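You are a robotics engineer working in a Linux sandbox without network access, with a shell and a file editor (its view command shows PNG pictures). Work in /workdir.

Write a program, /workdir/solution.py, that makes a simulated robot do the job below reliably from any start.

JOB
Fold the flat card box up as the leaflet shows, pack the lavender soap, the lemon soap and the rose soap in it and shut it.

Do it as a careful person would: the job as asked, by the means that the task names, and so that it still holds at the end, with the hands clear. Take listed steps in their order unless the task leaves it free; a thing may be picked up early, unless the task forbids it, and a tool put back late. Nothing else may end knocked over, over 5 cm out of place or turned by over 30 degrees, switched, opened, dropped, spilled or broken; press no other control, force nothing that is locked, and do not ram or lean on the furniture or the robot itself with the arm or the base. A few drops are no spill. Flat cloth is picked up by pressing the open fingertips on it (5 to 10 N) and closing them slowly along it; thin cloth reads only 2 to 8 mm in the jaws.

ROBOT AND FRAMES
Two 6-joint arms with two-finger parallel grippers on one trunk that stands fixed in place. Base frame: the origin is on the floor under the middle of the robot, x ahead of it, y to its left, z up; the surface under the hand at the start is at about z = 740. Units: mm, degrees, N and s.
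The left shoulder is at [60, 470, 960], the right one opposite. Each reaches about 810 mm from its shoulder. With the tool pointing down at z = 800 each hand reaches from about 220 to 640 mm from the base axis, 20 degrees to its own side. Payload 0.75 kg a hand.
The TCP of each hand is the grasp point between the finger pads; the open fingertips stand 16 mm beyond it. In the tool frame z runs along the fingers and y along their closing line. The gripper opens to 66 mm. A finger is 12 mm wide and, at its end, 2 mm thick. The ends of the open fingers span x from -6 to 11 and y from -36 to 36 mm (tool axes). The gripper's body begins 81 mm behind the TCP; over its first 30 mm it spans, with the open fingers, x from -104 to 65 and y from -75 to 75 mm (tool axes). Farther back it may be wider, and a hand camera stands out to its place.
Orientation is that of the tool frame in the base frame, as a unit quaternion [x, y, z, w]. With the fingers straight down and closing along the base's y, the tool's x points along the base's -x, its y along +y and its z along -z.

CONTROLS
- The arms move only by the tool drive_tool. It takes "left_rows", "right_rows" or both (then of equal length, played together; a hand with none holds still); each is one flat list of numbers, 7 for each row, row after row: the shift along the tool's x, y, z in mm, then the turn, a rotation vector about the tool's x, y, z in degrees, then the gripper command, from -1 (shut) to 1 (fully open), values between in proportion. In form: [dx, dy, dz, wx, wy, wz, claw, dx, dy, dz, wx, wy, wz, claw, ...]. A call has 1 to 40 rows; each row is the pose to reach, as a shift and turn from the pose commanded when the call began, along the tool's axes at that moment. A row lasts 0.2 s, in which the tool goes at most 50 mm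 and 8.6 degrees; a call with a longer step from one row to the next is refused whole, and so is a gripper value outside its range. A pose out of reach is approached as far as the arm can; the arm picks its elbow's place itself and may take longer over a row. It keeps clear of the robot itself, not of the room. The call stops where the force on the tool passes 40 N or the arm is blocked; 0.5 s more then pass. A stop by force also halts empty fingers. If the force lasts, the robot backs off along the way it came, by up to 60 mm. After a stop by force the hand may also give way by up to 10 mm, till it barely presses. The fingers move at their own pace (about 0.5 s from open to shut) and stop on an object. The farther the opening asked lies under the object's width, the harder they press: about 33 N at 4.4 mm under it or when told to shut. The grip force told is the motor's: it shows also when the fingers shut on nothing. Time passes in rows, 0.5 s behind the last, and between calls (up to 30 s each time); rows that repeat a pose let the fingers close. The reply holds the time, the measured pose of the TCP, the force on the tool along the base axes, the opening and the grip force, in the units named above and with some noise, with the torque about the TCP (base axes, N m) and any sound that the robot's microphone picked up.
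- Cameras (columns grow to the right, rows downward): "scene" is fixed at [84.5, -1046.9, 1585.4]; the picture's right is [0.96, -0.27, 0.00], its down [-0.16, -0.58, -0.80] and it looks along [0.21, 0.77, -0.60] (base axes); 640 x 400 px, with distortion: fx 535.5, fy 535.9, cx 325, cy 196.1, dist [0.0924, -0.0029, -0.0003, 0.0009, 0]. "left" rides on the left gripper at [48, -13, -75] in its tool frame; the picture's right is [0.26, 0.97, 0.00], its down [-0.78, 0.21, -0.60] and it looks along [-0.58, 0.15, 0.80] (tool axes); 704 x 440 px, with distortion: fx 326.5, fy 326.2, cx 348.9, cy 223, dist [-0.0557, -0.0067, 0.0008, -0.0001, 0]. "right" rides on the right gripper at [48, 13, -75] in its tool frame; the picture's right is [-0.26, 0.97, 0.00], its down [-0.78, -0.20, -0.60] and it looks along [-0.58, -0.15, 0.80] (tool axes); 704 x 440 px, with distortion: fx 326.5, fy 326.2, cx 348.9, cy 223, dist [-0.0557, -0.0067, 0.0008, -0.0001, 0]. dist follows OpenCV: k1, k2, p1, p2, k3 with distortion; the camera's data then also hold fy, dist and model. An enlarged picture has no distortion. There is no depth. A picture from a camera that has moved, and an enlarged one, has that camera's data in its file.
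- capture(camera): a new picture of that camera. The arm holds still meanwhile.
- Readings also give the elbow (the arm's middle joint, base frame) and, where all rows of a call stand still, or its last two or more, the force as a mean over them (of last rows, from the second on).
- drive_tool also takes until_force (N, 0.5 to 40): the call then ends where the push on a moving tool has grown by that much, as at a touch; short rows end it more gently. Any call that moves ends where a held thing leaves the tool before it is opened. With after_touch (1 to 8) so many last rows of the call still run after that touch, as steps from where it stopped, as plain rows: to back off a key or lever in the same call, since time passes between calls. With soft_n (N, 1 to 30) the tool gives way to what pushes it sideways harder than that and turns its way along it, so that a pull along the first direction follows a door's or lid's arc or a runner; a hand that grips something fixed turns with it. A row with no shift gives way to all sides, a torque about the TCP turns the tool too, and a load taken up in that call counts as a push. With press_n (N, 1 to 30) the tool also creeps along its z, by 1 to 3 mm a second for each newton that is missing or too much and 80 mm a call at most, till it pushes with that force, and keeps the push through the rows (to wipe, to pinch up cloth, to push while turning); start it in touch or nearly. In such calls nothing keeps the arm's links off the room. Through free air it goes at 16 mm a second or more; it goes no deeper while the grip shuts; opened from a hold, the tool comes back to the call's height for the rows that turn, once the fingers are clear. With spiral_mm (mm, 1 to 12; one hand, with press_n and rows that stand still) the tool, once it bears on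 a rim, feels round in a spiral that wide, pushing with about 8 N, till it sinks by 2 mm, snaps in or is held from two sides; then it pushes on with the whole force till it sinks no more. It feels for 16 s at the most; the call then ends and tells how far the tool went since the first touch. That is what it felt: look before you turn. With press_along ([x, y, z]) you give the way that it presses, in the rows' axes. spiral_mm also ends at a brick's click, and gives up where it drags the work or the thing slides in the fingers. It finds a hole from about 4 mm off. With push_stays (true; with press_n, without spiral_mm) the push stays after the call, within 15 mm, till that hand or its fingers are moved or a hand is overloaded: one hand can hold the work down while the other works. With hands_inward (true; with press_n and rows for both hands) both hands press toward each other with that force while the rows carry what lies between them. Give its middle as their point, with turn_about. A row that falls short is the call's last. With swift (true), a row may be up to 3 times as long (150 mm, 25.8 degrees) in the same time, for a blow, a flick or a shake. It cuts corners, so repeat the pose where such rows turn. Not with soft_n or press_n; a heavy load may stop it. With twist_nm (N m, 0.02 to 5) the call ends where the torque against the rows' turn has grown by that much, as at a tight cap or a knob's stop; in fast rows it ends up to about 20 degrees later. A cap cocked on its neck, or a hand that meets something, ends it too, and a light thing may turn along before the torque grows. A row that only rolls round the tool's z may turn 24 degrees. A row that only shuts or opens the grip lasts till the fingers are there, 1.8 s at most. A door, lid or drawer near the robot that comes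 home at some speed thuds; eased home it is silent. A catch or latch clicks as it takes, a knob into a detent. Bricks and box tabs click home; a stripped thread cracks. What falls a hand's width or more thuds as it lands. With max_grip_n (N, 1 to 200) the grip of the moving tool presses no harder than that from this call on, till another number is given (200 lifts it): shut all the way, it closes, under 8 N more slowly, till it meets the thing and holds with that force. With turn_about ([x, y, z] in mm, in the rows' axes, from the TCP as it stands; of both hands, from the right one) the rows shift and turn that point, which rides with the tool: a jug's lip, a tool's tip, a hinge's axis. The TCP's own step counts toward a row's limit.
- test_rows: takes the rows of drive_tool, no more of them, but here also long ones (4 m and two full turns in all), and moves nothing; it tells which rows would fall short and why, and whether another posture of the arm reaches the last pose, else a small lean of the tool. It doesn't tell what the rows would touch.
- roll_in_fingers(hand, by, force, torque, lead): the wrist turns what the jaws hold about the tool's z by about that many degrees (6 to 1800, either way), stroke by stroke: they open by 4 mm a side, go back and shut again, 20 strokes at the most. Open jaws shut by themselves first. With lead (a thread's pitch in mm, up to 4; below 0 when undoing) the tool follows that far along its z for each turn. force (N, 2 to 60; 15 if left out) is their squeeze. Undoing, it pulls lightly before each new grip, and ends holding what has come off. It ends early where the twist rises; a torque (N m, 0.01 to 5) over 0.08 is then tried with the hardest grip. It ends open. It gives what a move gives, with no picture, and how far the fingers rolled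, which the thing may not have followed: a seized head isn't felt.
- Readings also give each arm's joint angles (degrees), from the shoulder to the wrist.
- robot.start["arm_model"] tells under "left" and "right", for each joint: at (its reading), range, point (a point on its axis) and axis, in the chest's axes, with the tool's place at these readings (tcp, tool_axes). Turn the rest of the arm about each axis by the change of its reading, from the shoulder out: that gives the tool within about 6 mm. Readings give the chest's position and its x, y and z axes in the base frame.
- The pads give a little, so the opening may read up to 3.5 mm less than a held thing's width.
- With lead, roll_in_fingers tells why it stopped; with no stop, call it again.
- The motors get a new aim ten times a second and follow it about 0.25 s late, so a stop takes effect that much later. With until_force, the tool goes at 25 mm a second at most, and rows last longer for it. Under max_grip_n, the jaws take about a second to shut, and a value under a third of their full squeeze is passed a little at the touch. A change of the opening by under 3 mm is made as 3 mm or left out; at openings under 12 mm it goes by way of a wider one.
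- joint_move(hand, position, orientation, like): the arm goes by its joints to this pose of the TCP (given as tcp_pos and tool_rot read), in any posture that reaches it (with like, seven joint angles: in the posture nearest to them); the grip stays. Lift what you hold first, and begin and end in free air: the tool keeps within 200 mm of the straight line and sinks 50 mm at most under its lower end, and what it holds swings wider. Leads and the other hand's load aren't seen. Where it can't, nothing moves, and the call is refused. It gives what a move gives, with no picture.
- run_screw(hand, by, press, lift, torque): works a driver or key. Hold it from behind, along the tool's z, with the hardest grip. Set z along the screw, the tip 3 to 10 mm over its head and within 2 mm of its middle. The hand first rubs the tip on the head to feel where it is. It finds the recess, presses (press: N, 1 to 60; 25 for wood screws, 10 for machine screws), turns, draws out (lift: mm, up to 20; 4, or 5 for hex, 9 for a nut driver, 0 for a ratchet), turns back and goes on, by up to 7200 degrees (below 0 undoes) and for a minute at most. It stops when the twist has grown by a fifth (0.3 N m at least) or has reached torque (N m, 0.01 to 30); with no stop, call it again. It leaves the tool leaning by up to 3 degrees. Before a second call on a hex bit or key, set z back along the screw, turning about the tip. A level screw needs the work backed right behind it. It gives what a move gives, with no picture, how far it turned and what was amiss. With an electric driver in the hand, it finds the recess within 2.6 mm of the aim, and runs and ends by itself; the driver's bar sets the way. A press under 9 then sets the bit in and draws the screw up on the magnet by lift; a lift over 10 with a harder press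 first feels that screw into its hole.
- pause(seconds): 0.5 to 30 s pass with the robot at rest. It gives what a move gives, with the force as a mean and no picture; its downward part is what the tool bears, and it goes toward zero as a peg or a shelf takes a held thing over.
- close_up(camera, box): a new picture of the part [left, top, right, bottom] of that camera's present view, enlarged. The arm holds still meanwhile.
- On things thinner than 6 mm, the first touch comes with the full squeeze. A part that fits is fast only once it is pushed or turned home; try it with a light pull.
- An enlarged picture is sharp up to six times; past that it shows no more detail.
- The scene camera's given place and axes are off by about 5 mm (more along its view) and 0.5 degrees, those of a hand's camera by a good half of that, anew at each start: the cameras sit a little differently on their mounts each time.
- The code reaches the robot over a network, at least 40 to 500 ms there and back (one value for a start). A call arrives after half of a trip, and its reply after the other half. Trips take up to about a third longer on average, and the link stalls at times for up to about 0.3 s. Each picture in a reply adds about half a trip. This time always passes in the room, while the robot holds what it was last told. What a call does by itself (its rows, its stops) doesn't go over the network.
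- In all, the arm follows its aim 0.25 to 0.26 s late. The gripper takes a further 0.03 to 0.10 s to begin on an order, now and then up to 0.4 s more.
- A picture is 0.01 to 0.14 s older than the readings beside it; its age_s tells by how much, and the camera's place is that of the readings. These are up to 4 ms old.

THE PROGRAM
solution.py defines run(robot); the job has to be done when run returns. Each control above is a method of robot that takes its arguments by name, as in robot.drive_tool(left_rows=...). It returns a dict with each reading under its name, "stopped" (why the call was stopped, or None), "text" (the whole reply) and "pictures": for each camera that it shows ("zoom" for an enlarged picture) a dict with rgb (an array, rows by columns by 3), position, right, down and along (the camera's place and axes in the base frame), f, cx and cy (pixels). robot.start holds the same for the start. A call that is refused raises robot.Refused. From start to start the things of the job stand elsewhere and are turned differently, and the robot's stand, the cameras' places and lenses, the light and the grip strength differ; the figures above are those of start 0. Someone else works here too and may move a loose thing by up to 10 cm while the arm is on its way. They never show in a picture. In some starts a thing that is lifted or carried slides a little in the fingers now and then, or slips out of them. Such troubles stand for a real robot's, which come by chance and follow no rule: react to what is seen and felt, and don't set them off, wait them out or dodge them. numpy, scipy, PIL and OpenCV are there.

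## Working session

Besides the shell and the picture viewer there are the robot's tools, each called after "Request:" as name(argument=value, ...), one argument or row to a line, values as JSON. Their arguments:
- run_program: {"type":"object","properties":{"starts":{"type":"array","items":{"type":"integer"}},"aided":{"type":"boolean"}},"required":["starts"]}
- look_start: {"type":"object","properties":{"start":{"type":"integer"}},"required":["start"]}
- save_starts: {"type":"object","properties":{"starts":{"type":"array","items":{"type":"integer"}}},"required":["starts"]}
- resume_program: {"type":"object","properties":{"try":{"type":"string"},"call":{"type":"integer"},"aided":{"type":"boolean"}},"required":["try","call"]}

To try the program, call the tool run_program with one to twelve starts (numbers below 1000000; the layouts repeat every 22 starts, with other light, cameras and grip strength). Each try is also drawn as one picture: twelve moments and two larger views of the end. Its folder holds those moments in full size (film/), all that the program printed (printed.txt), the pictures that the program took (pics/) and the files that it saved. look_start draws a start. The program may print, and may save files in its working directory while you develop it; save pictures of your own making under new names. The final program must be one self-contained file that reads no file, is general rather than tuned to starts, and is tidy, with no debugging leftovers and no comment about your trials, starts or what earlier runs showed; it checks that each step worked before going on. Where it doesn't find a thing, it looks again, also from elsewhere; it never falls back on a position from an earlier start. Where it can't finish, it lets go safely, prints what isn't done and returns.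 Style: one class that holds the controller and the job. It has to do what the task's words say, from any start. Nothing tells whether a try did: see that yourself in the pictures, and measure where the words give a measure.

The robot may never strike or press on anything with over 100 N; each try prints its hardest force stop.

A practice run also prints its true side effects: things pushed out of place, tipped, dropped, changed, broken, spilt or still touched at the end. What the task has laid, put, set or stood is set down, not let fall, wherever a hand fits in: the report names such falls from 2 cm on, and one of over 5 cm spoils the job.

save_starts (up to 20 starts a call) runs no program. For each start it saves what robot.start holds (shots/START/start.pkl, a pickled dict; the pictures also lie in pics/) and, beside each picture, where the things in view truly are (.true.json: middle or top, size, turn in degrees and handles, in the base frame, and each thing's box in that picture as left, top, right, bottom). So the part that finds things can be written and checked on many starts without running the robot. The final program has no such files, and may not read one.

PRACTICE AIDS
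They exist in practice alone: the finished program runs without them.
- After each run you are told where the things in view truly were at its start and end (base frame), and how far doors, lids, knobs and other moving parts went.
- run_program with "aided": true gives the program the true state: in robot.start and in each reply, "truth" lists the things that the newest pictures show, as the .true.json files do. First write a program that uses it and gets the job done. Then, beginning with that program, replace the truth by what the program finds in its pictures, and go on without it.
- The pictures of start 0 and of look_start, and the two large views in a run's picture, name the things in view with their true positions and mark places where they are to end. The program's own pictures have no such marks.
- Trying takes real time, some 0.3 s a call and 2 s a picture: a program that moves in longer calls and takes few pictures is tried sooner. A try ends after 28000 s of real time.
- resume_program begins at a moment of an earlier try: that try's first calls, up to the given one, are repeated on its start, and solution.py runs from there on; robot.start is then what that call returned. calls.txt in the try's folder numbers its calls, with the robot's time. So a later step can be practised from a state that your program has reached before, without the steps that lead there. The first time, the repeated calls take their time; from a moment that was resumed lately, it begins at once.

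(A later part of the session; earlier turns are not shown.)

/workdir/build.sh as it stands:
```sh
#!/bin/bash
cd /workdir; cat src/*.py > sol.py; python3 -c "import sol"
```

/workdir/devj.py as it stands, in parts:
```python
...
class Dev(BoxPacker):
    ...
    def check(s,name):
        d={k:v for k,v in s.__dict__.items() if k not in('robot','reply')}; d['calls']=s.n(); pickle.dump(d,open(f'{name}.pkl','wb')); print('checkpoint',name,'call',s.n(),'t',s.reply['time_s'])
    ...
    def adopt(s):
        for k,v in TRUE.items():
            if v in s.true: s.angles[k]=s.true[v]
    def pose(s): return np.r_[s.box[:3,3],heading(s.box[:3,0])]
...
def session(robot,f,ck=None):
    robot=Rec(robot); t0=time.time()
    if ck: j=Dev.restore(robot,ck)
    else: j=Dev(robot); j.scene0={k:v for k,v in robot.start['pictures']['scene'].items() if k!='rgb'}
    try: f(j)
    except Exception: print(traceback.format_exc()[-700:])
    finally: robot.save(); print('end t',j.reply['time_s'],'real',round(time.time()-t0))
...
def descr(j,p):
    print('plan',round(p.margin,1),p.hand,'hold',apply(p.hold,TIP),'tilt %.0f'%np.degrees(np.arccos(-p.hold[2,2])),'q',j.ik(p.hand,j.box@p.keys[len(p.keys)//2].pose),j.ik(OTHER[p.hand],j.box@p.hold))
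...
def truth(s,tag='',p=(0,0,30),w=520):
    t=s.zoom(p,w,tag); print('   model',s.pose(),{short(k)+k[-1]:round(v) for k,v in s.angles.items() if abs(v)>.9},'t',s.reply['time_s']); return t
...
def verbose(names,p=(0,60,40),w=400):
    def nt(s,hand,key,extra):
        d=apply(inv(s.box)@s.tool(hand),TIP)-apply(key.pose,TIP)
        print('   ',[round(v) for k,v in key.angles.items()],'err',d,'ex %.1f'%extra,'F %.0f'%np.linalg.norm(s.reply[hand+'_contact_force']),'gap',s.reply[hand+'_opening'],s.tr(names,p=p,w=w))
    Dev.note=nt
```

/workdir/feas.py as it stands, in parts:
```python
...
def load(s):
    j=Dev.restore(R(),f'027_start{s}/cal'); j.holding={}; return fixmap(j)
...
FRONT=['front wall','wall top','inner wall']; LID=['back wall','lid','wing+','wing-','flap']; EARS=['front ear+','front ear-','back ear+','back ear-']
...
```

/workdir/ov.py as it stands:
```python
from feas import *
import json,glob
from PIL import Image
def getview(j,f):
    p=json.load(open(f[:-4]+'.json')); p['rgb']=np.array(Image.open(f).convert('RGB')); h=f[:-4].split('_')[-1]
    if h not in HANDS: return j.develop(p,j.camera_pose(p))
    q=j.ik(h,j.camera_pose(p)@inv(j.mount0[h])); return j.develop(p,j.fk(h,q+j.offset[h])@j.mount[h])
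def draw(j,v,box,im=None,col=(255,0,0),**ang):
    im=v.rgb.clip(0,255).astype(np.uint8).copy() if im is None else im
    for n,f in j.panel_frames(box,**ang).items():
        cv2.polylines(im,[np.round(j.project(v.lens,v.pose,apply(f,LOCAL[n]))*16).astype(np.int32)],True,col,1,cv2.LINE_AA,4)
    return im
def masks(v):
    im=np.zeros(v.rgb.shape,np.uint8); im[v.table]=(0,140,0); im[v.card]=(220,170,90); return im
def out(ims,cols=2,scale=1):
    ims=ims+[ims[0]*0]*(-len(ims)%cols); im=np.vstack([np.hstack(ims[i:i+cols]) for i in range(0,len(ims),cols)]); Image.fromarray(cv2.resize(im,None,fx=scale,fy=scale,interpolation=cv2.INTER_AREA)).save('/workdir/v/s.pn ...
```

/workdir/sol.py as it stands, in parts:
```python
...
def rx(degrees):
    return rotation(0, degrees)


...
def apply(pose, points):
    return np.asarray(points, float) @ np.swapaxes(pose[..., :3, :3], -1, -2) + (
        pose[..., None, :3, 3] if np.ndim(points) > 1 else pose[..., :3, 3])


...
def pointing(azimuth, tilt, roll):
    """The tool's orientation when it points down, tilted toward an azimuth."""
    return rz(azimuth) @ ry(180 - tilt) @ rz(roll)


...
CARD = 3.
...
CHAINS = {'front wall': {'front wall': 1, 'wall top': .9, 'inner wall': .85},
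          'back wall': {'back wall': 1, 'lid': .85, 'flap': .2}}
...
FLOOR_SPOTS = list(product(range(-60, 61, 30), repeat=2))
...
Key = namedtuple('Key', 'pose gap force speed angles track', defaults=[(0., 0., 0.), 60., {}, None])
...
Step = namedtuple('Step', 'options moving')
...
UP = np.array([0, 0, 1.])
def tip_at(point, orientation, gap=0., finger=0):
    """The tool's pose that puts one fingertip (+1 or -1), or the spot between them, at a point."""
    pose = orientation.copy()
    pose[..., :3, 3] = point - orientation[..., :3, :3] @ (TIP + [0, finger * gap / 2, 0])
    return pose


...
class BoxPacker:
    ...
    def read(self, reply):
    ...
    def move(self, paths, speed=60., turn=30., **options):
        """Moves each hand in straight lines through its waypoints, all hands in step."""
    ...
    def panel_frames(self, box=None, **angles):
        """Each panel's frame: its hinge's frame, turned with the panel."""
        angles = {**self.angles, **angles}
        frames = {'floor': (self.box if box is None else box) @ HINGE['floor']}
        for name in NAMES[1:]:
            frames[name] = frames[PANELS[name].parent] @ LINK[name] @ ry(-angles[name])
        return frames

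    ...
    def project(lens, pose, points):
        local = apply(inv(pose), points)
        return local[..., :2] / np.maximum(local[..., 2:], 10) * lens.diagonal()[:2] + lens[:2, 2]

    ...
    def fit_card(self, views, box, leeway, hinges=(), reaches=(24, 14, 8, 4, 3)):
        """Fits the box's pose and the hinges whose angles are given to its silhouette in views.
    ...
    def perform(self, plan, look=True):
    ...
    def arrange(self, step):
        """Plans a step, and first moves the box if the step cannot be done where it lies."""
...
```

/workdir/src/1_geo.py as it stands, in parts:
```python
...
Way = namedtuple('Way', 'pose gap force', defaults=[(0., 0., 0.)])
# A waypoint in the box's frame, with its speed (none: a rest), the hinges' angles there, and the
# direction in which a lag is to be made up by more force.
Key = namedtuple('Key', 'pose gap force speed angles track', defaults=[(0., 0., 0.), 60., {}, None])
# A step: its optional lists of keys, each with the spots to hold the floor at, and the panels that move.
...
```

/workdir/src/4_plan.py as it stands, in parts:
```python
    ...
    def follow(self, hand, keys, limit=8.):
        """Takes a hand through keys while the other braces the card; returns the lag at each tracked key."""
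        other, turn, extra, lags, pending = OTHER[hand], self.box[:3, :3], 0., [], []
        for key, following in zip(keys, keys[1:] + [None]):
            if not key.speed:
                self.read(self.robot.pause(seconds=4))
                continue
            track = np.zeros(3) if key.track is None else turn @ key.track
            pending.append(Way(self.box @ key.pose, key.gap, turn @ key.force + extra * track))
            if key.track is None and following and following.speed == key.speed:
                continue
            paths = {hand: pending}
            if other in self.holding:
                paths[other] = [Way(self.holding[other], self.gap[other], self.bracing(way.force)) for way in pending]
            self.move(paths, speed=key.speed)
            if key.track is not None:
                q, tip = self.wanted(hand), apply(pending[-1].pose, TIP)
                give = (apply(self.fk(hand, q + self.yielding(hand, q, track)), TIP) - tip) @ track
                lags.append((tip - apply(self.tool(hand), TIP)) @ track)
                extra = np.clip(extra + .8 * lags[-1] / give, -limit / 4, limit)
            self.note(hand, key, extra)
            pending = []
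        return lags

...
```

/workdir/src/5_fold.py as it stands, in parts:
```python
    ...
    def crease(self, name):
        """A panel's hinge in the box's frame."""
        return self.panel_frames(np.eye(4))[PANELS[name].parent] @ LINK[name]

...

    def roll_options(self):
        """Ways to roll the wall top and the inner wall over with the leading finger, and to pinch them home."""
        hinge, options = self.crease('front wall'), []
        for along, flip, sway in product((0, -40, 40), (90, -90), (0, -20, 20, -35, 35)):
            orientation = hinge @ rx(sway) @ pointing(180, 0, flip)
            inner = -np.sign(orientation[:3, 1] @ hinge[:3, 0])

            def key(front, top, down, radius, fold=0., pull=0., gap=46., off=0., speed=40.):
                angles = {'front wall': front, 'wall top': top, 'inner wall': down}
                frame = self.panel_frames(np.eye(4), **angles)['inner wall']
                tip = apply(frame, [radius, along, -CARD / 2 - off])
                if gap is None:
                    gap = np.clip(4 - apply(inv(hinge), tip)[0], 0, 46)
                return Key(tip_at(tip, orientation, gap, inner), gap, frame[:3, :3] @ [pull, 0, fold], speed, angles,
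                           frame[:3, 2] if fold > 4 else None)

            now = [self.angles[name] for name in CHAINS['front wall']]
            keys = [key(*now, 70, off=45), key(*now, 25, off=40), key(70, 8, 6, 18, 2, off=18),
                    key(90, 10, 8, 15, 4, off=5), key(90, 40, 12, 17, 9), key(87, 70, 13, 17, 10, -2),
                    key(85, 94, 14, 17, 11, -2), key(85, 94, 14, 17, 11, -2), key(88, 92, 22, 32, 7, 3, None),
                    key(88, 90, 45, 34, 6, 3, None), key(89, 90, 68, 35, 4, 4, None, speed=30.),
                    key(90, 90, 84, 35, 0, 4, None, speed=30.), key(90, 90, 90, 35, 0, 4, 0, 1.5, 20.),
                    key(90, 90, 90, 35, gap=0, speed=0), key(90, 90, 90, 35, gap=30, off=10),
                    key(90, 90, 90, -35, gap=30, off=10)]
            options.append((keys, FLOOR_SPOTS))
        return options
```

Request:
resume_program(
  try="046_start1",
  call=165,
  aided=true,
)

```text
start 1: the program ran to its end; ended at 626 s after 51 calls; force stops 0; side effects: soap box is still touched; picture: runs/047_start1/film.png
truly, at the start (base frame, mm): flat card box middle [339.0, -127.0, 741.0], turned 135.0 degrees; lavender soap middle [496.0, 158.0, 761.0], turned -131.0 degrees; flat card box inside top [338.0, -129.0, 743.0], turned 135.0 degrees; lemon soap middle [553.0, 102.0, 761.0], turned -136.0 degrees; rose soap middle [610.0, 46.0, 761.0], turned -130.0 degrees; flat card box left side middle [421.0, -209.0, 741.0], turned to 0.0 degrees (shut 90.0, open 0.0); flat card box left back ear middle [336.0, -294.0, 741.0], turned to 0.0 degrees (shut 90.0, open 0.0); flat card box left front ear middle [507.0, -123.0, 741.0], turned to -0.0 degrees (shut 90.0, open 0.0); flat card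 box back wall middle [254.0, -213.0, 741.0], turned to -0.0 degrees (shut 90.0, open 0.0); flat card box right front ear middle [344.0, 41.0, 741.0], turned to -0.0 degrees (shut 90.0, open 0.0); flat card box front wall middle [425.0, -42.0, 741.0], turned to -0.0 degrees (shut 90.0, open 0.0); card box leaflet middle [556.0, -477.0, 873.0], turned -126.0 degrees; flat card box left lid wing middle [245.0, -372.0, 741.0], turned to 0.0 degrees (shut 90.0, open 0.0); flat card box wall top middle [444.0, -23.0, 741.0], turned to -0.0 degrees (shut 90.0, open 0.0); flat card box inner wall middle [463.0, -4.0, 741.0], turned to 0.0 degrees (shut 90.0, open 0.0); flat card box right side middle [257.0, -46.0, 741.0], turned to 0.0 degrees (shut 90.0, open 0.0)
truly, at the end (base frame, mm): flat card box middle [388.0, -124.0, 741.0], turned 159.0 degrees; lavender soap middle [496.0, 158.0, 761.0], turned -131.0 degrees; flat card box inside top [387.0, -126.0, 743.0], turned 159.0 degrees; lemon soap middle [553.0, 102.0, 761.0], turned -136.0 degrees; rose soap middle [610.0, 46.0, 761.0], turned -130.0 degrees; flat card box inner wall middle [425.0, -28.0, 797.0], turned to 41.7 degrees (shut 90.0, open 0.0); flat card box left back ear middle [414.0, -235.0, 765.0], turned to 88.6 degrees (shut 90.0, open 0.0); flat card box wall top middle [432.0, -8.0, 783.0], turned to 57.7 degrees (shut 90.0, open 0.0); flat card box back wall middle [344.0, -237.0, 741.0], turned to 0.2 degrees (shut 90.0, open 0.0); flat card box front wall middle [428.0, -20.0, 761.0], turned to 52.2 degrees (shut 90.0, open 0.0); flat card box left side middle [473.0, -157.0, 766.0], turned to 90.4 degrees (shut 90.0, open 0.0); flat card box right front ear middle [363.0, -15.0, 765.0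], turned to 89.0 degrees (shut 90.0, open 0.0); flat card box left front ear middle [479.0, -59.0, 765.0], turned to 87.7 degrees (shut 90.0, open 0.0); flat card box right side middle [302.0, -92.0, 766.0], turned to 90.6 degrees (shut 90.0, open 0.0); flat card box lid middle [303.0, -345.0, 742.0], turned to -0.2 degrees (shut 90.0, open 0.0); flat card box left lid wing middle [400.0, -386.0, 742.0], turned to 0.3 degrees (shut 90.0, open 0.0)
truly, parts that move: flat card box left side turns from 90 (shut) to 0 (open) degrees: 0 at the start, 0 to 157.6 on the way, 90.4 at the end; flat card box left back ear turns from 90 (shut) to 0 (open) degrees: 0 at the start, 0 to 88.7 on the way, 88.6 at the end; flat card box left front ear turns from 90 (shut) to 0 (open) degrees: -0 at the start, -68 to 148.6 on the way, 87.7 at the end; flat card box back wall turns from 90 (shut) to 0 (open) degrees: -0 at the start, -0.6 to 0.3 on the way, 0.2 at the end; flat card box right front ear turns from 90 (shut) to 0 (open) degrees: -0 at the start, -70.5 to 152.5 on the way, 89 at the end; flat card box front wall turns from 90 (shut) to 0 (open) degrees: -0 at the start, -0 to 90.8 on the way, 52.2 at the end; flat card box left lid wing turns from 90 (shut) to 0 (open) degrees: 0 at the start, 0 to 0.3 on the way, 0.3 at the end; flat card box wall top turns from 90 (shut) to 0 (open) degrees: -0 at the start, -0 to 98.6 on the way, 57.7 at the end
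plan 10.0 left hold [-60. -34.   3.] tilt 15 q [  49.3   44.    81.7    6.7   51.6 -155.5] [ 45.   34.7 102.4  21.6  45.6  61. ]
[0.4, 0.3, 0.0]
[0.3, 0.7, 0.8]
 5:0/0/11 10:-2/-0/10 10:-2/-1/6 10:-2/-2/14 10:0/-1/13 10:1/-1/14 10:1/-1/16 10:-0/-1/16
  truth  [387.0, -124.0, 741.0] 159.0 0 {'rs': 91, 'rbe': 86, 'wt': 2, 'rfe': 89, 'lbe': 89, 'fw': 40, 'ls': 89, 'lfe': 87}
   model [ 384.6 -119.8  742.5  -20.8] {'s+': 89, 's-': 91, 'fe+': 87, 'fe-': 89, 'be+': 89, 'be-': 86, 'fwl': 52} t 579.4
checkpoint front call 191 t 579.4
plan 10.0 left hold [ 30. -60.   3.] tilt 3 q [  59.9   55.1   54.3  -15.2   55.8 -133.9] [38.8 35.8 98.1  4.4 46.8 39. ]
    [90, 40, 12] err [-1.6 -1.  -3.8] ex -1.2 F 16 gap 45.1 [90.8, 51.9, 10.3, 96.3, 96.6, 88.7, 90.5]
    [87, 70, 13] err [-1.8 -0.8 -5.1] ex -2.0 F 10 gap 45.9 [90.6, 85.3, 9.4, 93.3, 93.1, 88.8, 90.5]
    [85, 94, 14] err [-1.8  0.2 -1. ] ex -2.0 F 15 gap 46.2 [89.8, 98.3, 14.1, 91.3, 89.6, 90.3, 90.5]
    [85, 94, 14] err [-1.7  0.1 -1.2] ex -2.0 F 15 gap 46.6 [90.0, 98.5, 14.1, 90.1, 89.6, 90.3, 90.5]
    [88, 92, 22] err [2.9 1.4 1.4] ex -1.8 F 14 gap 38.5 [90.6, 98.5, 14.6, 90.1, 90.1, 90.4, 90.6]
    [88, 90, 45] err [0.9 0.9 0.1] ex -1.9 F 8 gap 35.9 [90.5, 98.6, 38.8, 90.0, 90.0, 90.4, 90.6]
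    [90, 90, 84] err [-1.4 -6.3  5.1] ex -1.9 F 13 gap 20.4 [88.7, 95.6, 63.8, 89.6, 89.6, 90.4, 90.6]
    [90, 90, 90] err [-1.1 -0.2  5.2] ex -1.9 F 24 gap 19.6 [89.3, 91.1, 69.3, 89.6, 89.6, 90.4, 90.6]
    [90, 90, 90] err [ 0.4  1.5 -1.6] ex -1.9 F 6 gap 30.0 [52.2, 57.7, 41.7, 87.7, 89.0, 90.4, 90.6]

  truth  [388.0, -124.0, 741.0] 159.0 0 {'iw': 42, 'lbe': 89, 'wt': 58, 'fw': 52, 'ls': 90, 'rfe': 89, 'lfe': 88, 'rbe': 86, 'rs': 91}
   model [ 384.6 -119.8  742.5  -20.8] {'s+': 89, 's-': 91, 'fe+': 87, 'fe-': 89, 'be+': 89, 'be-': 86, 'fwl': 40, 'wtp': 2} t 624.6
checkpoint roll call 216 t 624.6
end t 624.6 real 272
```

```bash
cd /workdir && export OMP_NUM_THREADS=1 OPENBLAS_NUM_THREADS=1 && python3 - <<'E'
p='src/5_fold.py'; s=open(p).read()
a=s.index("    def roll_options(")
s=s[:a]+'''    def roll_options(self):
        """Ways to roll the wall top and the inner wall over with the leading finger, and to pinch them home."""
        hinge, options, chain = self.crease('front wall'), [], CHAINS['front wall']
        for along, flip, sway in product((0, -40, 40), (90, -90), (0, -20, 20, -35, 35)):
            orientation = hinge @ rx(sway) @ pointing(180, 0, flip)
            inner = -np.sign(orientation[:3, 1] @ hinge[:3, 0])

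            def rolling(angles, radius, fold=0., pull=0., off=0., gap=46.):
                frame = self.panel_frames(np.eye(4), **dict(zip(chain, angles)))['inner wall']
                return Key(tip_at(apply(frame, [radius, along, -CARD / 2 - off]), orientation, gap, inner), gap,
                           frame[:3, :3] @ [pull, 0, fold], 40., dict(zip(chain, angles)),
                           frame[:3, 2] if fold > 4 else None)

            def straddling(gap, height, press=0., speed=25.):
                return Key(tip_at(apply(hinge, [-3.5 - gap / 2 - max(0, gap - 20) / 2.4, along, height]), orientation,
                                  gap, inner), gap, -press * UP, speed, dict.fromkeys(chain, 90))

            now = [self.angles[name] for name in chain]
            keys = [rolling(now, 70, off=45), rolling(now, 25, off=40), rolling((70, 8, 6), 18, 2, off=18),
                    rolling((90, 10, 8), 15, 4, off=5), rolling((90, 40, 12), 17, 8), rolling((87, 70, 13), 17, 9, -2),
                    rolling((85, 94, 14), 17, 10, -2), rolling((88, 92, 22), 30, 7, 3, gap=42.),
                    rolling((88, 90, 45), 36, 6, 4, gap=40.), straddling(38, 12, 7), straddling(38, 2, 9),
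                    straddling(36, 5), straddling(20, 5), straddling(0, 5), straddling(0, 5, speed=0),
                    straddling(20, 5, speed=20.), straddling(20, 80, speed=60.)]
            options.append((keys, FLOOR_SPOTS))
        return options
'''
open(p,'w').write(s)
E
./build.sh; cat > solution.py <<'E'
import sys; sys.path.insert(0,'/workdir')
from feas import *
def do(j,o,mv,look=True):
    p=j.arrange(Step(o,mv)); descr(j,p); 
    if DBG: p=p._replace(keys=[k._replace(speed=k.speed and k.speed+i*.01) for i,k in enumerate(p.keys)])
    j.perform(p,look=look); print(); return p
DBG=1
def job(j):
    verbose(FRONT+EARS[:2]+['side+','side-'])
    do(j,j.roll_options(),FRONT+EARS[:2],False); j.truth(); j.adopt(); j.check('roll')
def run(robot): session(robot,job,'047_start1/front')
E
python3 dry.py | cut -c1-150
```

```text
plan 10.0 left hold [ 30. -60.   3.] tilt 3 q [  59.7   55.8   55.5  -15.4   53.9 -133.6] [38.8 35.8 98.1  4.4 46.8 39. ]
    [40, 2, 0] err [ 0. -0. -0.] ex 0.0 F 0 gap 46.0 [39.5, 2.2, 0.0, 86.7, 89.0, 89.1, 90.7]
    [40, 2, 0] err [ 0. -0.  0.] ex 0.0 F 0 gap 46.0 [39.5, 2.2, 0.0, 86.7, 89.0, 89.1, 90.7]
    [70, 8, 6] err [-0. -0.  0.] ex 0.0 F 0 gap 46.0 [39.5, 2.2, 0.0, 86.7, 89.0, 89.1, 90.7]
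    [90, 10, 8] err [ 0. -0.  0.] ex 0.0 F 0 gap 46.0 [39.5, 2.2, 0.0, 86.7, 89.0, 89.1, 90.7]
    [90, 40, 12] err [ 0. -0.  0.] ex 0.0 F 0 gap 46.0 [39.5, 2.2, 0.0, 86.7, 89.0, 89.1, 90.7]
    [87, 70, 13] err [ 0. -0.  0.] ex 0.0 F 0 gap 46.0 [39.5, 2.2, 0.0, 86.7, 89.0, 89.1, 90.7]
    [85, 94, 14] err [ 0.  0. -0.] ex 0.0 F 0 gap 46.0 [39.5, 2.2, 0.0, 86.7, 89.0, 89.1, 90.7]
    [88, 92, 22] err [ 0. -0. -0.] ex 0.0 F 0 gap 42.0 [39.5, 2.2, 0.0, 86.7, 89.0, 89.1, 90.7]
    [88, 90, 45] err [ 0. -0.  0.] ex 0.0 F 0 gap 40.0 [39.5, 2.2, 0.0, 86.7, 89.0, 89.1, 90.7]
    [90, 90, 90] err [0. 0. 0.] ex 0.0 F 0 gap 38.0 [39.5, 2.2, 0.0, 86.7, 89.0, 89.1, 90.7]
    [90, 90, 90] err [0. 0. 0.] ex 0.0 F 0 gap 38.0 [39.5, 2.2, 0.0, 86.7, 89.0, 89.1, 90.7]
    [90, 90, 90] err [0. 0. 0.] ex 0.0 F 0 gap 36.0 [39.5, 2.2, 0.0, 86.7, 89.0, 89.1, 90.7]
    [90, 90, 90] err [ 0. -0.  0.] ex 0.0 F 0 gap 20.0 [39.5, 2.2, 0.0, 86.7, 89.0, 89.1, 90.7]
    [90, 90, 90] err [ 0. -0.  0.] ex 0.0 F 0 gap 2.5 [39.5, 2.2, 0.0, 86.7, 89.0, 89.1, 90.7]
    [90, 90, 90] err [0. 0. 0.] ex 0.0 F 0 gap 20.0 [39.5, 2.2, 0.0, 86.7, 89.0, 89.1, 90.7]
    [90, 90, 90] err [-0.  0. -0.] ex 0.0 F 0 gap 20.0 [39.5, 2.2, 0.0, 86.7, 89.0, 89.1, 90.7]

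   model [ 384.6 -119.8  742.5  -20.8] {'s+': 89, 's-': 91, 'fe+': 87, 'fe-': 89, 'be+': 89, 'be-': 86, 'fwl': 40, 'wtp': 2} t 34.6
end t 34.6 real 0
```

Request:
resume_program(
  try="047_start1",
  call=191,
  aided=true,
)

```text
start 1: the program ran to its end; ended at 639 s after 39 calls; force stops 0; side effects: soap box is still touched; picture: runs/048_start1/film.png
truly, at the start (base frame, mm): flat card box middle [339.0, -127.0, 741.0], turned 135.0 degrees; lavender soap middle [496.0, 158.0, 761.0], turned -131.0 degrees; flat card box inside top [338.0, -129.0, 743.0], turned 135.0 degrees; lemon soap middle [553.0, 102.0, 761.0], turned -136.0 degrees; rose soap middle [610.0, 46.0, 761.0], turned -130.0 degrees; flat card box left side middle [421.0, -209.0, 741.0], turned to 0.0 degrees (shut 90.0, open 0.0); flat card box left back ear middle [336.0, -294.0, 741.0], turned to 0.0 degrees (shut 90.0, open 0.0); flat card box left front ear middle [507.0, -123.0, 741.0], turned to -0.0 degrees (shut 90.0, open 0.0); flat card box back wall middle [254.0, -213.0, 741.0], turned to -0.0 degrees (shut 90.0, open 0.0); flat card box right front ear middle [344.0, 41.0, 741.0], turned to -0.0 degrees (shut 90.0, open 0.0); flat card box front wall middle [425.0, -42.0, 741.0], turned to -0.0 degrees (shut 90.0, open 0.0); card box leaflet middle [556.0, -477.0, 873.0], turned -126.0 degrees; flat card box left lid wing middle [245.0, -372.0, 741.0], turned to 0.0 degrees (shut 90.0, open 0.0); flat card box wall top middle [444.0, -23.0, 741.0], turned to -0.0 degrees (shut 90.0, open 0.0); flat card box inner wall middle [463.0, -4.0, 741.0], turned to 0.0 degrees (shut 90.0, open 0.0); flat card box right side middle [257.0, -46.0,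 741.0], turned to 0.0 degrees (shut 90.0, open 0.0)
truly, at the end (base frame, mm): flat card box middle [388.0, -125.0, 741.0], turned 159.0 degrees; lavender soap middle [496.0, 158.0, 761.0], turned -131.0 degrees; flat card box inside top [387.0, -126.0, 743.0], turned 159.0 degrees; lemon soap middle [553.0, 102.0, 761.0], turned -136.0 degrees; rose soap middle [610.0, 46.0, 761.0], turned -130.0 degrees; flat card box wall top middle [422.0, -38.0, 791.0], turned to 69.6 degrees (shut 90.0, open 0.0); flat card box left back ear middle [414.0, -236.0, 765.0], turned to 88.6 degrees (shut 90.0, open 0.0); flat card box inner wall middle [421.0, -41.0, 768.0], turned to 108.6 degrees (shut 90.0, open 0.0); flat card box front wall middle [423.0, -35.0, 766.0], turned to 89.8 degrees (shut 90.0, open 0.0); flat card box back wall middle [344.0, -237.0, 741.0], turned to 0.2 degrees (shut 90.0, open 0.0); flat card box left side middle [473.0, -158.0, 766.0], turned to 90.1 degrees (shut 90.0, open 0.0); flat card box right front ear middle [364.0, -15.0, 765.0], turned to 89.6 degrees (shut 90.0, open 0.0); flat card box left front ear middle [480.0, -60.0, 765.0], turned to 89.6 degrees (shut 90.0, open 0.0); flat card box right side middle [303.0, -91.0, 766.0], turned to 90.5 degrees (shut 90.0, open 0.0); flat card box lid middle [302.0, -345.0, 742.0], turned to -0.2 degrees (shut 90.0, open 0.0); flat card box left lid wing middle [399.0, -386.0, 742.0], turned to 0.3 degrees (shut 90.0, open 0.0)
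truly, parts that move: flat card box left side turns from 90 (shut) to 0 (open) degrees: 0 at the start, 0 to 90.1 on the way, 90.1 at the end; flat card box left back ear turns from 90 (shut) to 0 (open) degrees: 0 at the start, 0 to 88.7 on the way, 88.6 at the end; flat card box left front ear turns from 90 (shut) to 0 (open) degrees: -0 at the start, -0 to 95.4 on the way, 89.6 at the end; flat card box back wall turns from 90 (shut) to 0 (open) degrees: -0 at the start, -0 to 0.2 on the way, 0.2 at the end; flat card box right front ear turns from 90 (shut) to 0 (open) degrees: -0 at the start, -0 to 95.7 on the way, 89.6 at the end; flat card box front wall turns from 90 (shut) to 0 (open) degrees: -0 at the start, -0 to 90.8 on the way, 89.8 at the end; flat card box left lid wing turns from 90 (shut) to 0 (open) degrees: 0 at the start, 0 to 0.3 on the way, 0.3 at the end; flat card box wall top turns from 90 (shut) to 0 (open) degrees: -0 at the start, -0 to 98 on the way, 69.6 at the end
plan 10.0 left hold [ 30. -60.   3.] tilt 3 q [  59.7   55.8   55.5  -15.4   53.9 -133.6] [38.8 35.8 98.1  4.4 46.8 39. ]
    [40, 2, 0] err [-0.9  0.7 -2. ] ex 0.0 F 2 gap 45.9 [39.5, 2.2, 0.0, 86.7, 89.0, 89.1, 90.7]
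    [40, 2, 0] err [ 6.  11.8  4.1] ex 0.0 F 18 gap 45.1 [37.9, 2.2, 0.0, 86.7, 89.0, 89.1, 90.7]
    [70, 8, 6] err [ 0.5 -4.7  5.5] ex 0.0 F 12 gap 45.9 [75.2, 5.1, 2.1, 88.5, 89.0, 88.9, 90.7]
    [90, 10, 8] err [-2.  -3.5 -0.9] ex 0.0 F 15 gap 45.5 [90.5, 13.0, 8.8, 90.1, 90.0, 88.9, 90.7]
    [90, 40, 12] err [-1.5 -0.5 -2.3] ex -0.7 F 17 gap 45.1 [90.8, 47.9, 10.3, 95.4, 95.7, 88.7, 90.5]
    [87, 70, 13] err [-1.5 -1.2 -3.8] ex -2.0 F 9 gap 45.9 [90.6, 81.4, 9.5, 93.0, 93.3, 88.7, 90.5]
    [85, 94, 14] err [-1.4  0.5 -0.4] ex -2.0 F 14 gap 46.2 [88.6, 97.9, 13.3, 89.5, 89.5, 90.0, 90.5]
    [88, 92, 22] err [3.3 2.9 2.1] ex -1.8 F 14 gap 42.9 [89.2, 98.0, 15.4, 89.6, 89.6, 90.1, 90.5]
    [88, 90, 45] err [-3.  -2.3 -3.3] ex -1.9 F 7 gap 40.3 [89.7, 98.0, 39.7, 89.6, 89.6, 90.1, 90.5]
    [90, 90, 90] err [-7.3 -1.9 -9. ] ex -1.9 F 9 gap 37.7 [89.7, 97.5, 53.8, 89.6, 89.6, 90.1, 90.5]
    [90, 90, 90] err [-6.9 -2.5  0.3] ex -1.9 F 21 gap 37.0 [89.4, 97.1, 53.8, 89.6, 89.6, 90.1, 90.5]
    [90, 90, 90] err [-6.4 -3.9 -1.6] ex -1.9 F 5 gap 37.7 [88.4, 96.5, 53.5, 89.5, 89.5, 90.1, 90.5]
    [90, 90, 90] err [-6.3 -8.7 -1.6] ex -1.9 F 12 gap 23.3 [88.7, 89.6, 72.4, 89.5, 89.6, 90.1, 90.5]
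    [90, 90, 90] err [-4.9 -1.7 -1.9] ex -1.9 F 12 gap 8.5 [90.0, 70.5, 109.6, 89.6, 89.6, 90.1, 90.5]
    [90, 90, 90] err [-1.7  1.6 -0.9] ex -1.9 F 6 gap 20.4 [89.8, 69.6, 108.8, 89.6, 89.6, 90.1, 90.5]
    [90, 90, 90] err [-0.6 -0.3 -2.8] ex -1.9 F 6 gap 20.4 [89.8, 69.6, 108.7, 89.6, 89.6, 90.1, 90.5]

  truth  [388.0, -125.0, 741.0] 159.0 0 {'wt': 70, 'lbe': 89, 'iw': 109, 'fw': 90, 'ls': 90, 'rfe': 90, 'lfe': 90, 'rbe': 86, 'rs': 90}
   model [ 384.6 -119.8  742.5  -20.8] {'s+': 89, 's-': 91, 'fe+': 87, 'fe-': 89, 'be+': 89, 'be-': 86, 'fwl': 40, 'wtp': 2} t 636.7
checkpoint roll call 230 t 636.7
end t 636.7 real 141
```

```bash
cd /workdir && export OMP_NUM_THREADS=1 OPENBLAS_NUM_THREADS=1 && ls runs/027_start1/pics/*.png | head -30 && cat > /tmp/sl.py <<'E'
import sys; sys.path.insert(0,'/workdir')
from ov import *
j=load(1); ims=[]
for f in sorted(glob.glob('/workdir/runs/027_start1/pics/*_*t.png')):
    v=getview(j,f)
    box,_,n=j.fit_card([v],j.box,[10,10,10,3,3,3],reaches=(8,4,3))
    Y,X=np.meshgrid(np.arange(105,75,-.125),np.arange(-100,100,.125),indexing='ij')
    P=apply(box,np.stack([X,Y,X*0+3],-1).reshape(-1,3)); u=j.project(v.lens,v.pose,P).reshape(X.shape+(2,)).astype(np.float32)
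    eye=apply(inv(box),v.pose[:3,3]); d=np.linalg.norm(eye-[0,90,0])
    if n>80 and d<330:
        im=cv2.remap(v.rgb,u[...,0],u[...,1],cv2.INTER_CUBIC).clip(0,255).astype(np.uint8).copy()
        for y in (96.5,89.5): r=int((105-y)*8); im[r,::6]=(255,0,0)
        cv2.putText(im,str(eye.round())+str(n),(5,20),0,.6,(0,0,255),2); ims.append(im)
print(len(ims)); out(ims[:5],1)
E
python3 /tmp/sl.py
```

```text
runs/027_start1/pics/000_left.png
runs/027_start1/pics/000_right.png
runs/027_start1/pics/000_scene.png
runs/027_start1/pics/003_scene.png
runs/027_start1/pics/006_right.png
runs/027_start1/pics/009_right.png
runs/027_start1/pics/012_right.png
runs/027_start1/pics/015_right.png
runs/027_start1/pics/017_right.png
runs/027_start1/pics/020_right.png
runs/027_start1/pics/022_right.png
runs/027_start1/pics/027_left.png
runs/027_start1/pics/030_left.png
runs/027_start1/pics/032_left.png
runs/027_start1/pics/035_left.png
runs/027_start1/pics/037_left.png
runs/027_start1/pics/040_left.png
runs/027_start1/pics/043_left.png
5
```

View /workdir/v/s.png

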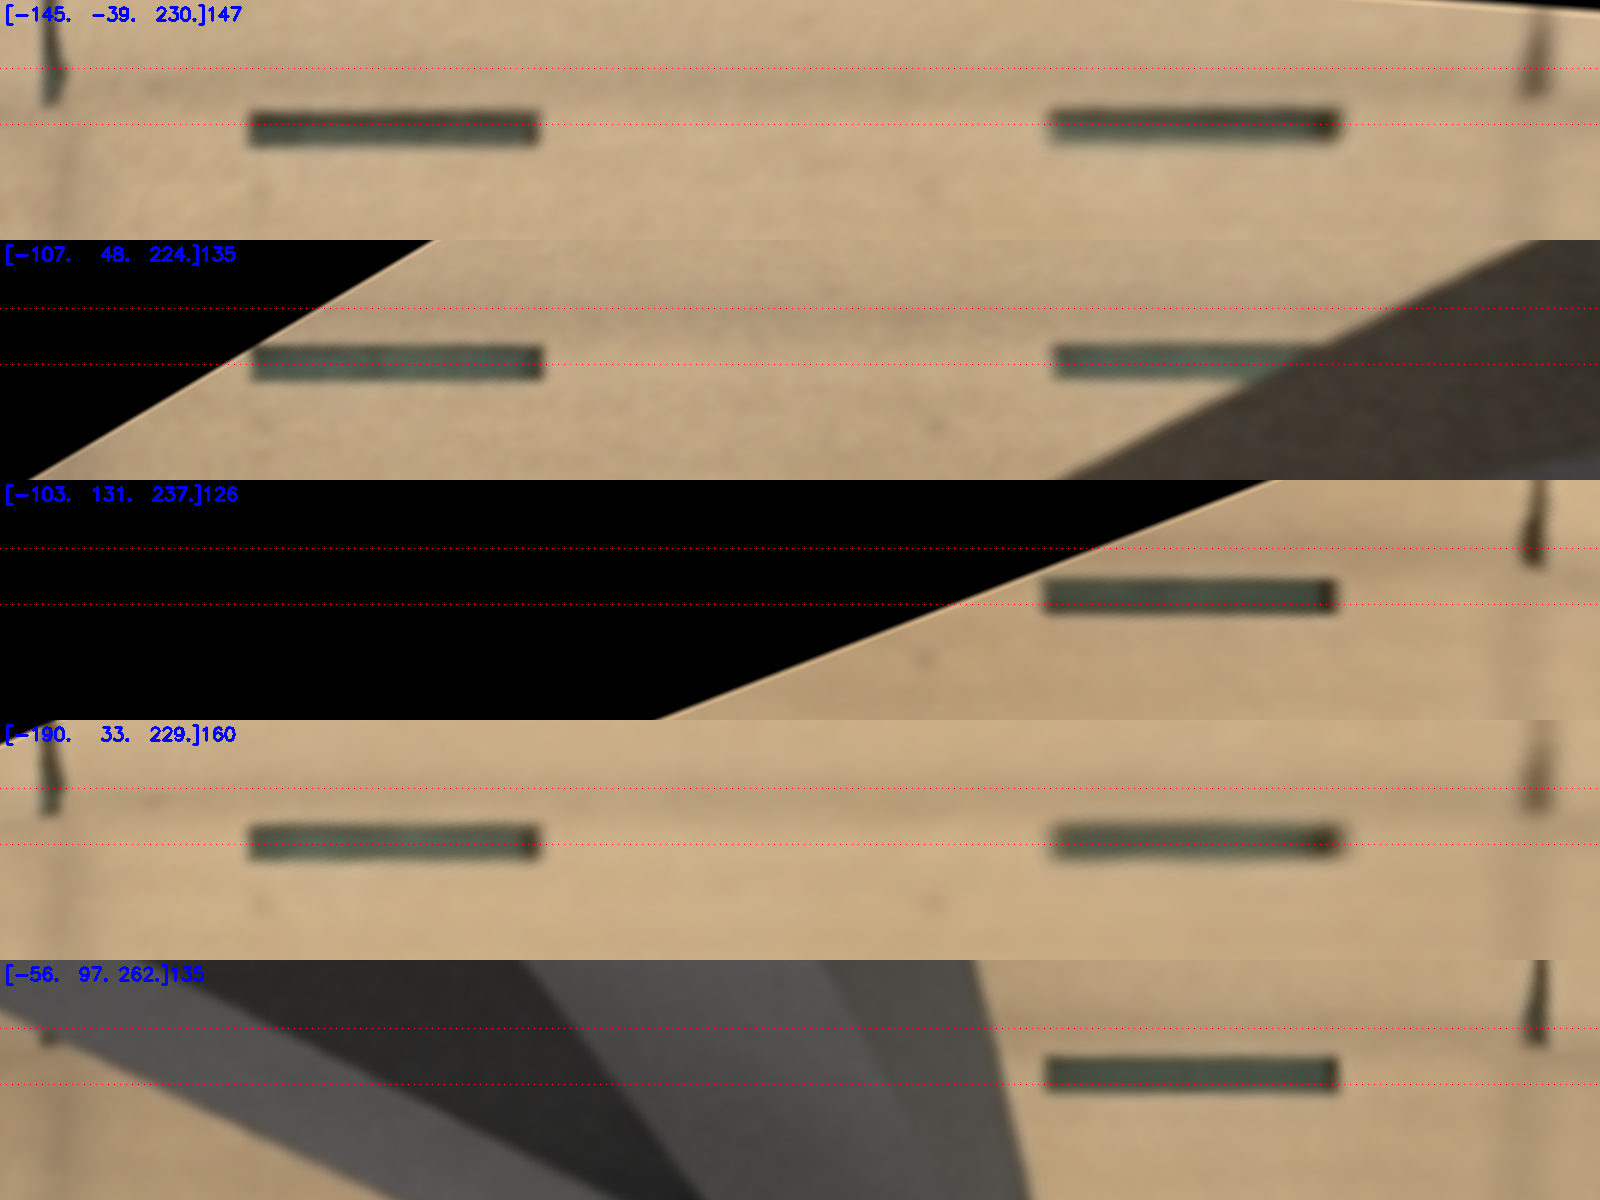

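```bash
cd /workdir && export OMP_NUM_THREADS=1 OPENBLAS_NUM_THREADS=1 && cat > solution.py <<'E'
import sys; sys.path.insert(0,'/workdir')
from feas import *
def do(j,o,mv,look=True):
    p=j.arrange(Step(o,mv)); descr(j,p); 
    if DBG: p=p._replace(keys=[k._replace(speed=k.speed and k.speed+i*.01) for i,k in enumerate(p.keys)])
    j.perform(p,look=look); print(); return p
DBG=1
def seat(self):
    out=[]
    for sway,flip in product((0,-15,15),(0,180)):
        o=pointing(90,0,flip)
        def key(z,f,speed=20.): return Key(tip_at(np.array([0,91,z]),ry(sway)@o),0.,-f*UP,speed,{})
        out.append(([key(90,0),key(56,0,60),key(53,4),key(52,8),key(52,12),key(51,16),key(51,20),key(51,24),key(52,0),key(90,0,60)],FLOOR_SPOTS))
    return out
def job(j):
    verbose(FRONT+EARS[:2]+['side+','side-'])
    do(j,seat(j),FRONT+EARS[:2],True); j.truth(); j.adopt(); j.check('roll')
def run(robot): session(robot,job,'048_start1/roll')
E
python3 dry.py | cut -c1-150 | tail -4
```

```text
    [] err [ 0. -0. -0.] ex 0.0 F 0 gap 2.5 [89.8, 69.6, 108.7, 89.6, 89.6, 90.1, 90.5]

   model [ 384.6 -119.8  742.5  -20.8] {'s+': 90, 's-': 90, 'fe+': 90, 'fe-': 90, 'be+': 89, 'be-': 86, 'fwl': 90, 'wtp': 70, 'iwl': 109} t 21.6
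end t 21.6 real 0
```

Request:
resume_program(
  try="048_start1",
  call=230,
  aided=true,
)

```text
start 1: the program ran to its end; ended at 675 s after 24 calls; force stops 0; side effects: soap box is still touched; picture: runs/049_start1/film.png
truly, at the start (base frame, mm): flat card box middle [339.0, -127.0, 741.0], turned 135.0 degrees; lavender soap middle [496.0, 158.0, 761.0], turned -131.0 degrees; flat card box inside top [338.0, -129.0, 743.0], turned 135.0 degrees; lemon soap middle [553.0, 102.0, 761.0], turned -136.0 degrees; rose soap middle [610.0, 46.0, 761.0], turned -130.0 degrees; flat card box left side middle [421.0, -209.0, 741.0], turned to 0.0 degrees (shut 90.0, open 0.0); flat card box left back ear middle [336.0, -294.0, 741.0], turned to 0.0 degrees (shut 90.0, open 0.0); flat card box left front ear middle [507.0, -123.0, 741.0], turned to -0.0 degrees (shut 90.0, open 0.0); flat card box back wall middle [254.0, -213.0, 741.0], turned to -0.0 degrees (shut 90.0, open 0.0); flat card box right front ear middle [344.0, 41.0, 741.0], turned to -0.0 degrees (shut 90.0, open 0.0); flat card box front wall middle [425.0, -42.0, 741.0], turned to -0.0 degrees (shut 90.0, open 0.0); card box leaflet middle [556.0, -477.0, 873.0], turned -126.0 degrees; flat card box left lid wing middle [245.0, -372.0, 741.0], turned to 0.0 degrees (shut 90.0, open 0.0); flat card box wall top middle [444.0, -23.0, 741.0], turned to -0.0 degrees (shut 90.0, open 0.0); flat card box inner wall middle [463.0, -4.0, 741.0], turned to 0.0 degrees (shut 90.0, open 0.0); flat card box right side middle [257.0, -46.0, 741.0], turned to 0.0 degrees (shut 90.0, open 0.0)
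truly, at the end (base frame, mm): flat card box middle [388.0, -125.0, 741.0], turned 159.0 degrees; lavender soap middle [496.0, 158.0, 761.0], turned -131.0 degrees; flat card box inside top [388.0, -126.0, 743.0], turned 159.0 degrees; lemon soap middle [553.0, 102.0, 761.0], turned -136.0 degrees; rose soap middle [610.0, 46.0, 761.0], turned -130.0 degrees; flat card box left back ear middle [414.0, -236.0, 765.0], turned to 88.6 degrees (shut 90.0, open 0.0); flat card box wall top middle [422.0, -38.0, 791.0], turned to 69.9 degrees (shut 90.0, open 0.0); flat card box back wall middle [344.0, -237.0, 741.0], turned to 0.2 degrees (shut 90.0, open 0.0); flat card box inner wall middle [421.0, -42.0, 768.0], turned to 107.1 degrees (shut 90.0, open 0.0); flat card box front wall middle [423.0, -35.0, 766.0], turned to 89.7 degrees (shut 90.0, open 0.0); flat card box left side middle [473.0, -158.0, 766.0], turned to 90.0 degrees (shut 90.0, open 0.0); flat card box right back ear middle [294.0, -190.0, 765.0], turned to 86.0 degrees (shut 90.0, open 0.0); flat card box left front ear middle [480.0, -60.0, 765.0], turned to 89.6 degrees (shut 90.0, open 0.0); flat card box right side middle [303.0, -91.0, 766.0], turned to 90.5 degrees (shut 90.0, open 0.0); flat card box lid middle [302.0, -345.0, 742.0], turned to -0.2 degrees (shut 90.0, open 0.0); flat card box left lid wing middle [399.0, -386.0, 742.0], turned to 0.3 degrees (shut 90.0, open 0.0)
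truly, parts that move: flat card box left side turns from 90 (shut) to 0 (open) degrees: 0 at the start, 0 to 90.1 on the way, 90 at the end; flat card box left back ear turns from 90 (shut) to 0 (open) degrees: 0 at the start, 0 to 88.6 on the way, 88.6 at the end; flat card box left front ear turns from 90 (shut) to 0 (open) degrees: -0 at the start, -0 to 95.4 on the way, 89.6 at the end; flat card box back wall turns from 90 (shut) to 0 (open) degrees: -0 at the start, -0 to 0.2 on the way, 0.2 at the end; flat card box right front ear turns from 90 (shut) to 0 (open) degrees: -0 at the start, -0 to 95.7 on the way, 89.6 at the end; flat card box front wall turns from 90 (shut) to 0 (open) degrees: -0 at the start, -0 to 90.8 on the way, 89.7 at the end; flat card box left lid wing turns from 90 (shut) to 0 (open) degrees: 0 at the start, 0 to 0.3 on the way, 0.3 at the end; flat card box wall top turns from 90 (shut) to 0 (open) degrees: -0 at the start, -0 to 98 on the way, 69.9 at the end
plan 10.0 left hold [ 30. -60.   3.] tilt 3 q [ 57.7  55.7  49.3 -10.   63.2 130.5] [38.8 35.8 98.1  4.4 46.8 39. ]
    [] err [1.  1.1 1.1] ex 0.0 F 16 gap 0.0 [89.7, 69.7, 108.1, 89.6, 89.6, 90.1, 90.5]
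    [] err [-0.6  1.2 -0.1] ex 0.0 F 3 gap 0.0 [89.7, 69.7, 108.0, 89.6, 89.6, 90.1, 90.5]
    [] err [-1.   1.3 -0. ] ex 0.0 F 12 gap 0.0 [89.7, 69.9, 107.8, 89.6, 89.6, 90.1, 90.5]
    [] err [-0.9  1.3  0.8] ex 0.0 F 16 gap 0.0 [89.7, 69.9, 107.6, 89.6, 89.6, 90.1, 90.5]
    [] err [-0.9  1.3  0.7] ex 0.0 F 21 gap 0.0 [89.7, 70.0, 107.5, 89.6, 89.6, 90.1, 90.5]
    [] err [-0.7  1.2  1.6] ex 0.0 F 26 gap 0.0 [89.7, 70.1, 107.4, 89.6, 89.6, 90.1, 90.5]
    [] err [-0.6  1.2  1.5] ex 0.0 F 28 gap 0.0 [89.7, 70.2, 107.2, 89.6, 89.6, 90.1, 90.5]
    [] err [-0.7  1.   1.2] ex 0.0 F 31 gap 0.0 [89.7, 70.2, 107.1, 89.6, 89.6, 90.1, 90.5]
    [] err [-0.5  0.9  1.1] ex 0.0 F 14 gap 0.0 [89.7, 70.0, 107.2, 89.6, 89.6, 90.0, 90.5]
    [] err [-0.7 -0.2 -2.6] ex 0.0 F 6 gap 0.0 [89.7, 69.9, 107.1, 89.6, 89.6, 90.0, 90.5]

  truth  [388.0, -125.0, 741.0] 159.0 0 {'lbe': 89, 'wt': 70, 'iw': 107, 'fw': 90, 'ls': 90, 'rfe': 90, 'rbe': 86, 'lfe': 90, 'rs': 90}
   model [ 385.7 -124.1  742.5  -21.2] {'s+': 90, 's-': 90, 'fe+': 90, 'fe-': 90, 'be+': 89, 'be-': 86, 'fwl': 90, 'wtp': 70, 'iwl': 109} t 672.8
checkpoint roll call 254 t 672.8
end t 672.8 real 99
```

```bash
cd /workdir && export OMP_NUM_THREADS=1 OPENBLAS_NUM_THREADS=1 && python3 - <<'E'
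p='src/1_geo.py'; s=open(p).read()
s=s.replace("""# A waypoint in the box's frame, with its speed (none: a rest), the hinges' angles there, and the
# direction in which a lag is to be made up by more force.
Key = namedtuple('Key', 'pose gap force speed angles track', defaults=[(0., 0., 0.), 60., {}, None])""",
"""# A waypoint in the box's frame, with its speed (none: a rest), the hinges' angles there, the
# direction in which a lag is to be made up by more force, and the limit of the jaws' squeeze.
Key = namedtuple('Key', 'pose gap force speed angles track squeeze', defaults=[(0., 0., 0.), 60., {}, None, 200.])""")
open(p,'w').write(s)
p='src/4_plan.py'; s=open(p).read()
s=s.replace("if key.track is None and following and following.speed == key.speed:","if key.track is None and following and (following.speed, following.squeeze) == (key.speed, key.squeeze):")
s=s.replace("self.move(paths, speed=key.speed)","self.move(paths, speed=key.speed, max_grip_n=key.squeeze)")
open(p,'w').write(s)
E
./build.sh; cat > solution.py <<'E'
import sys; sys.path.insert(0,'/workdir')
from feas import *
def do(j,o,mv,look=True):
    p=j.arrange(Step(o,mv)); descr(j,p); 
    if DBG: p=p._replace(keys=[k._replace(speed=k.speed and k.speed+i*.01) for i,k in enumerate(p.keys)])
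    j.perform(p,look=look); print(); return p
DBG=1
def seat(self):
    out=[]; hinge=self.crease('front wall')
    for sway,flip in product((0,-15,15,-30,30),(90,-90)):
        o=hinge@rx(sway)@pointing(180,0,flip)
        def key(z,gap,f=0,sq=200,speed=20.): return Key(tip_at(apply(hinge,[-3.5,0,z]),o),gap,-f*UP,speed,{'sq':sq,'f':f},None,sq)
        out.append(([key(80,30),key(12,30,speed=60),key(12,0),key(12,0,0,20),key(12,0,0,14),key(12,0,0,10),key(12,0,8,10),key(11,0,14,10),key(10,0,18,10),key(10,0,10,7),key(10,0,0,7),key(10,20),key(80,20,speed=60)],FLOOR_SPOTS))
    return out
def job(j):
    verbose(FRONT+EARS[:2]+['side+','side-'])
    do(j,seat(j),FRONT+EARS[:2],False); j.truth(); j.adopt(); j.check('roll')
def run(robot): session(robot,job,'048_start1/roll')
E
python3 dry.py | cut -c1-150 | tail -4
```

```text
    [200, 0] err [-0. -0.  0.] ex 0.0 F 0 gap 20.0 [89.8, 69.6, 108.7, 89.6, 89.6, 90.1, 90.5]

   model [ 384.6 -119.8  742.5  -20.8] {'s+': 90, 's-': 90, 'fe+': 90, 'fe-': 90, 'be+': 89, 'be-': 86, 'fwl': 90, 'wtp': 70, 'iwl': 109} t 16.2
end t 16.2 real 0
```

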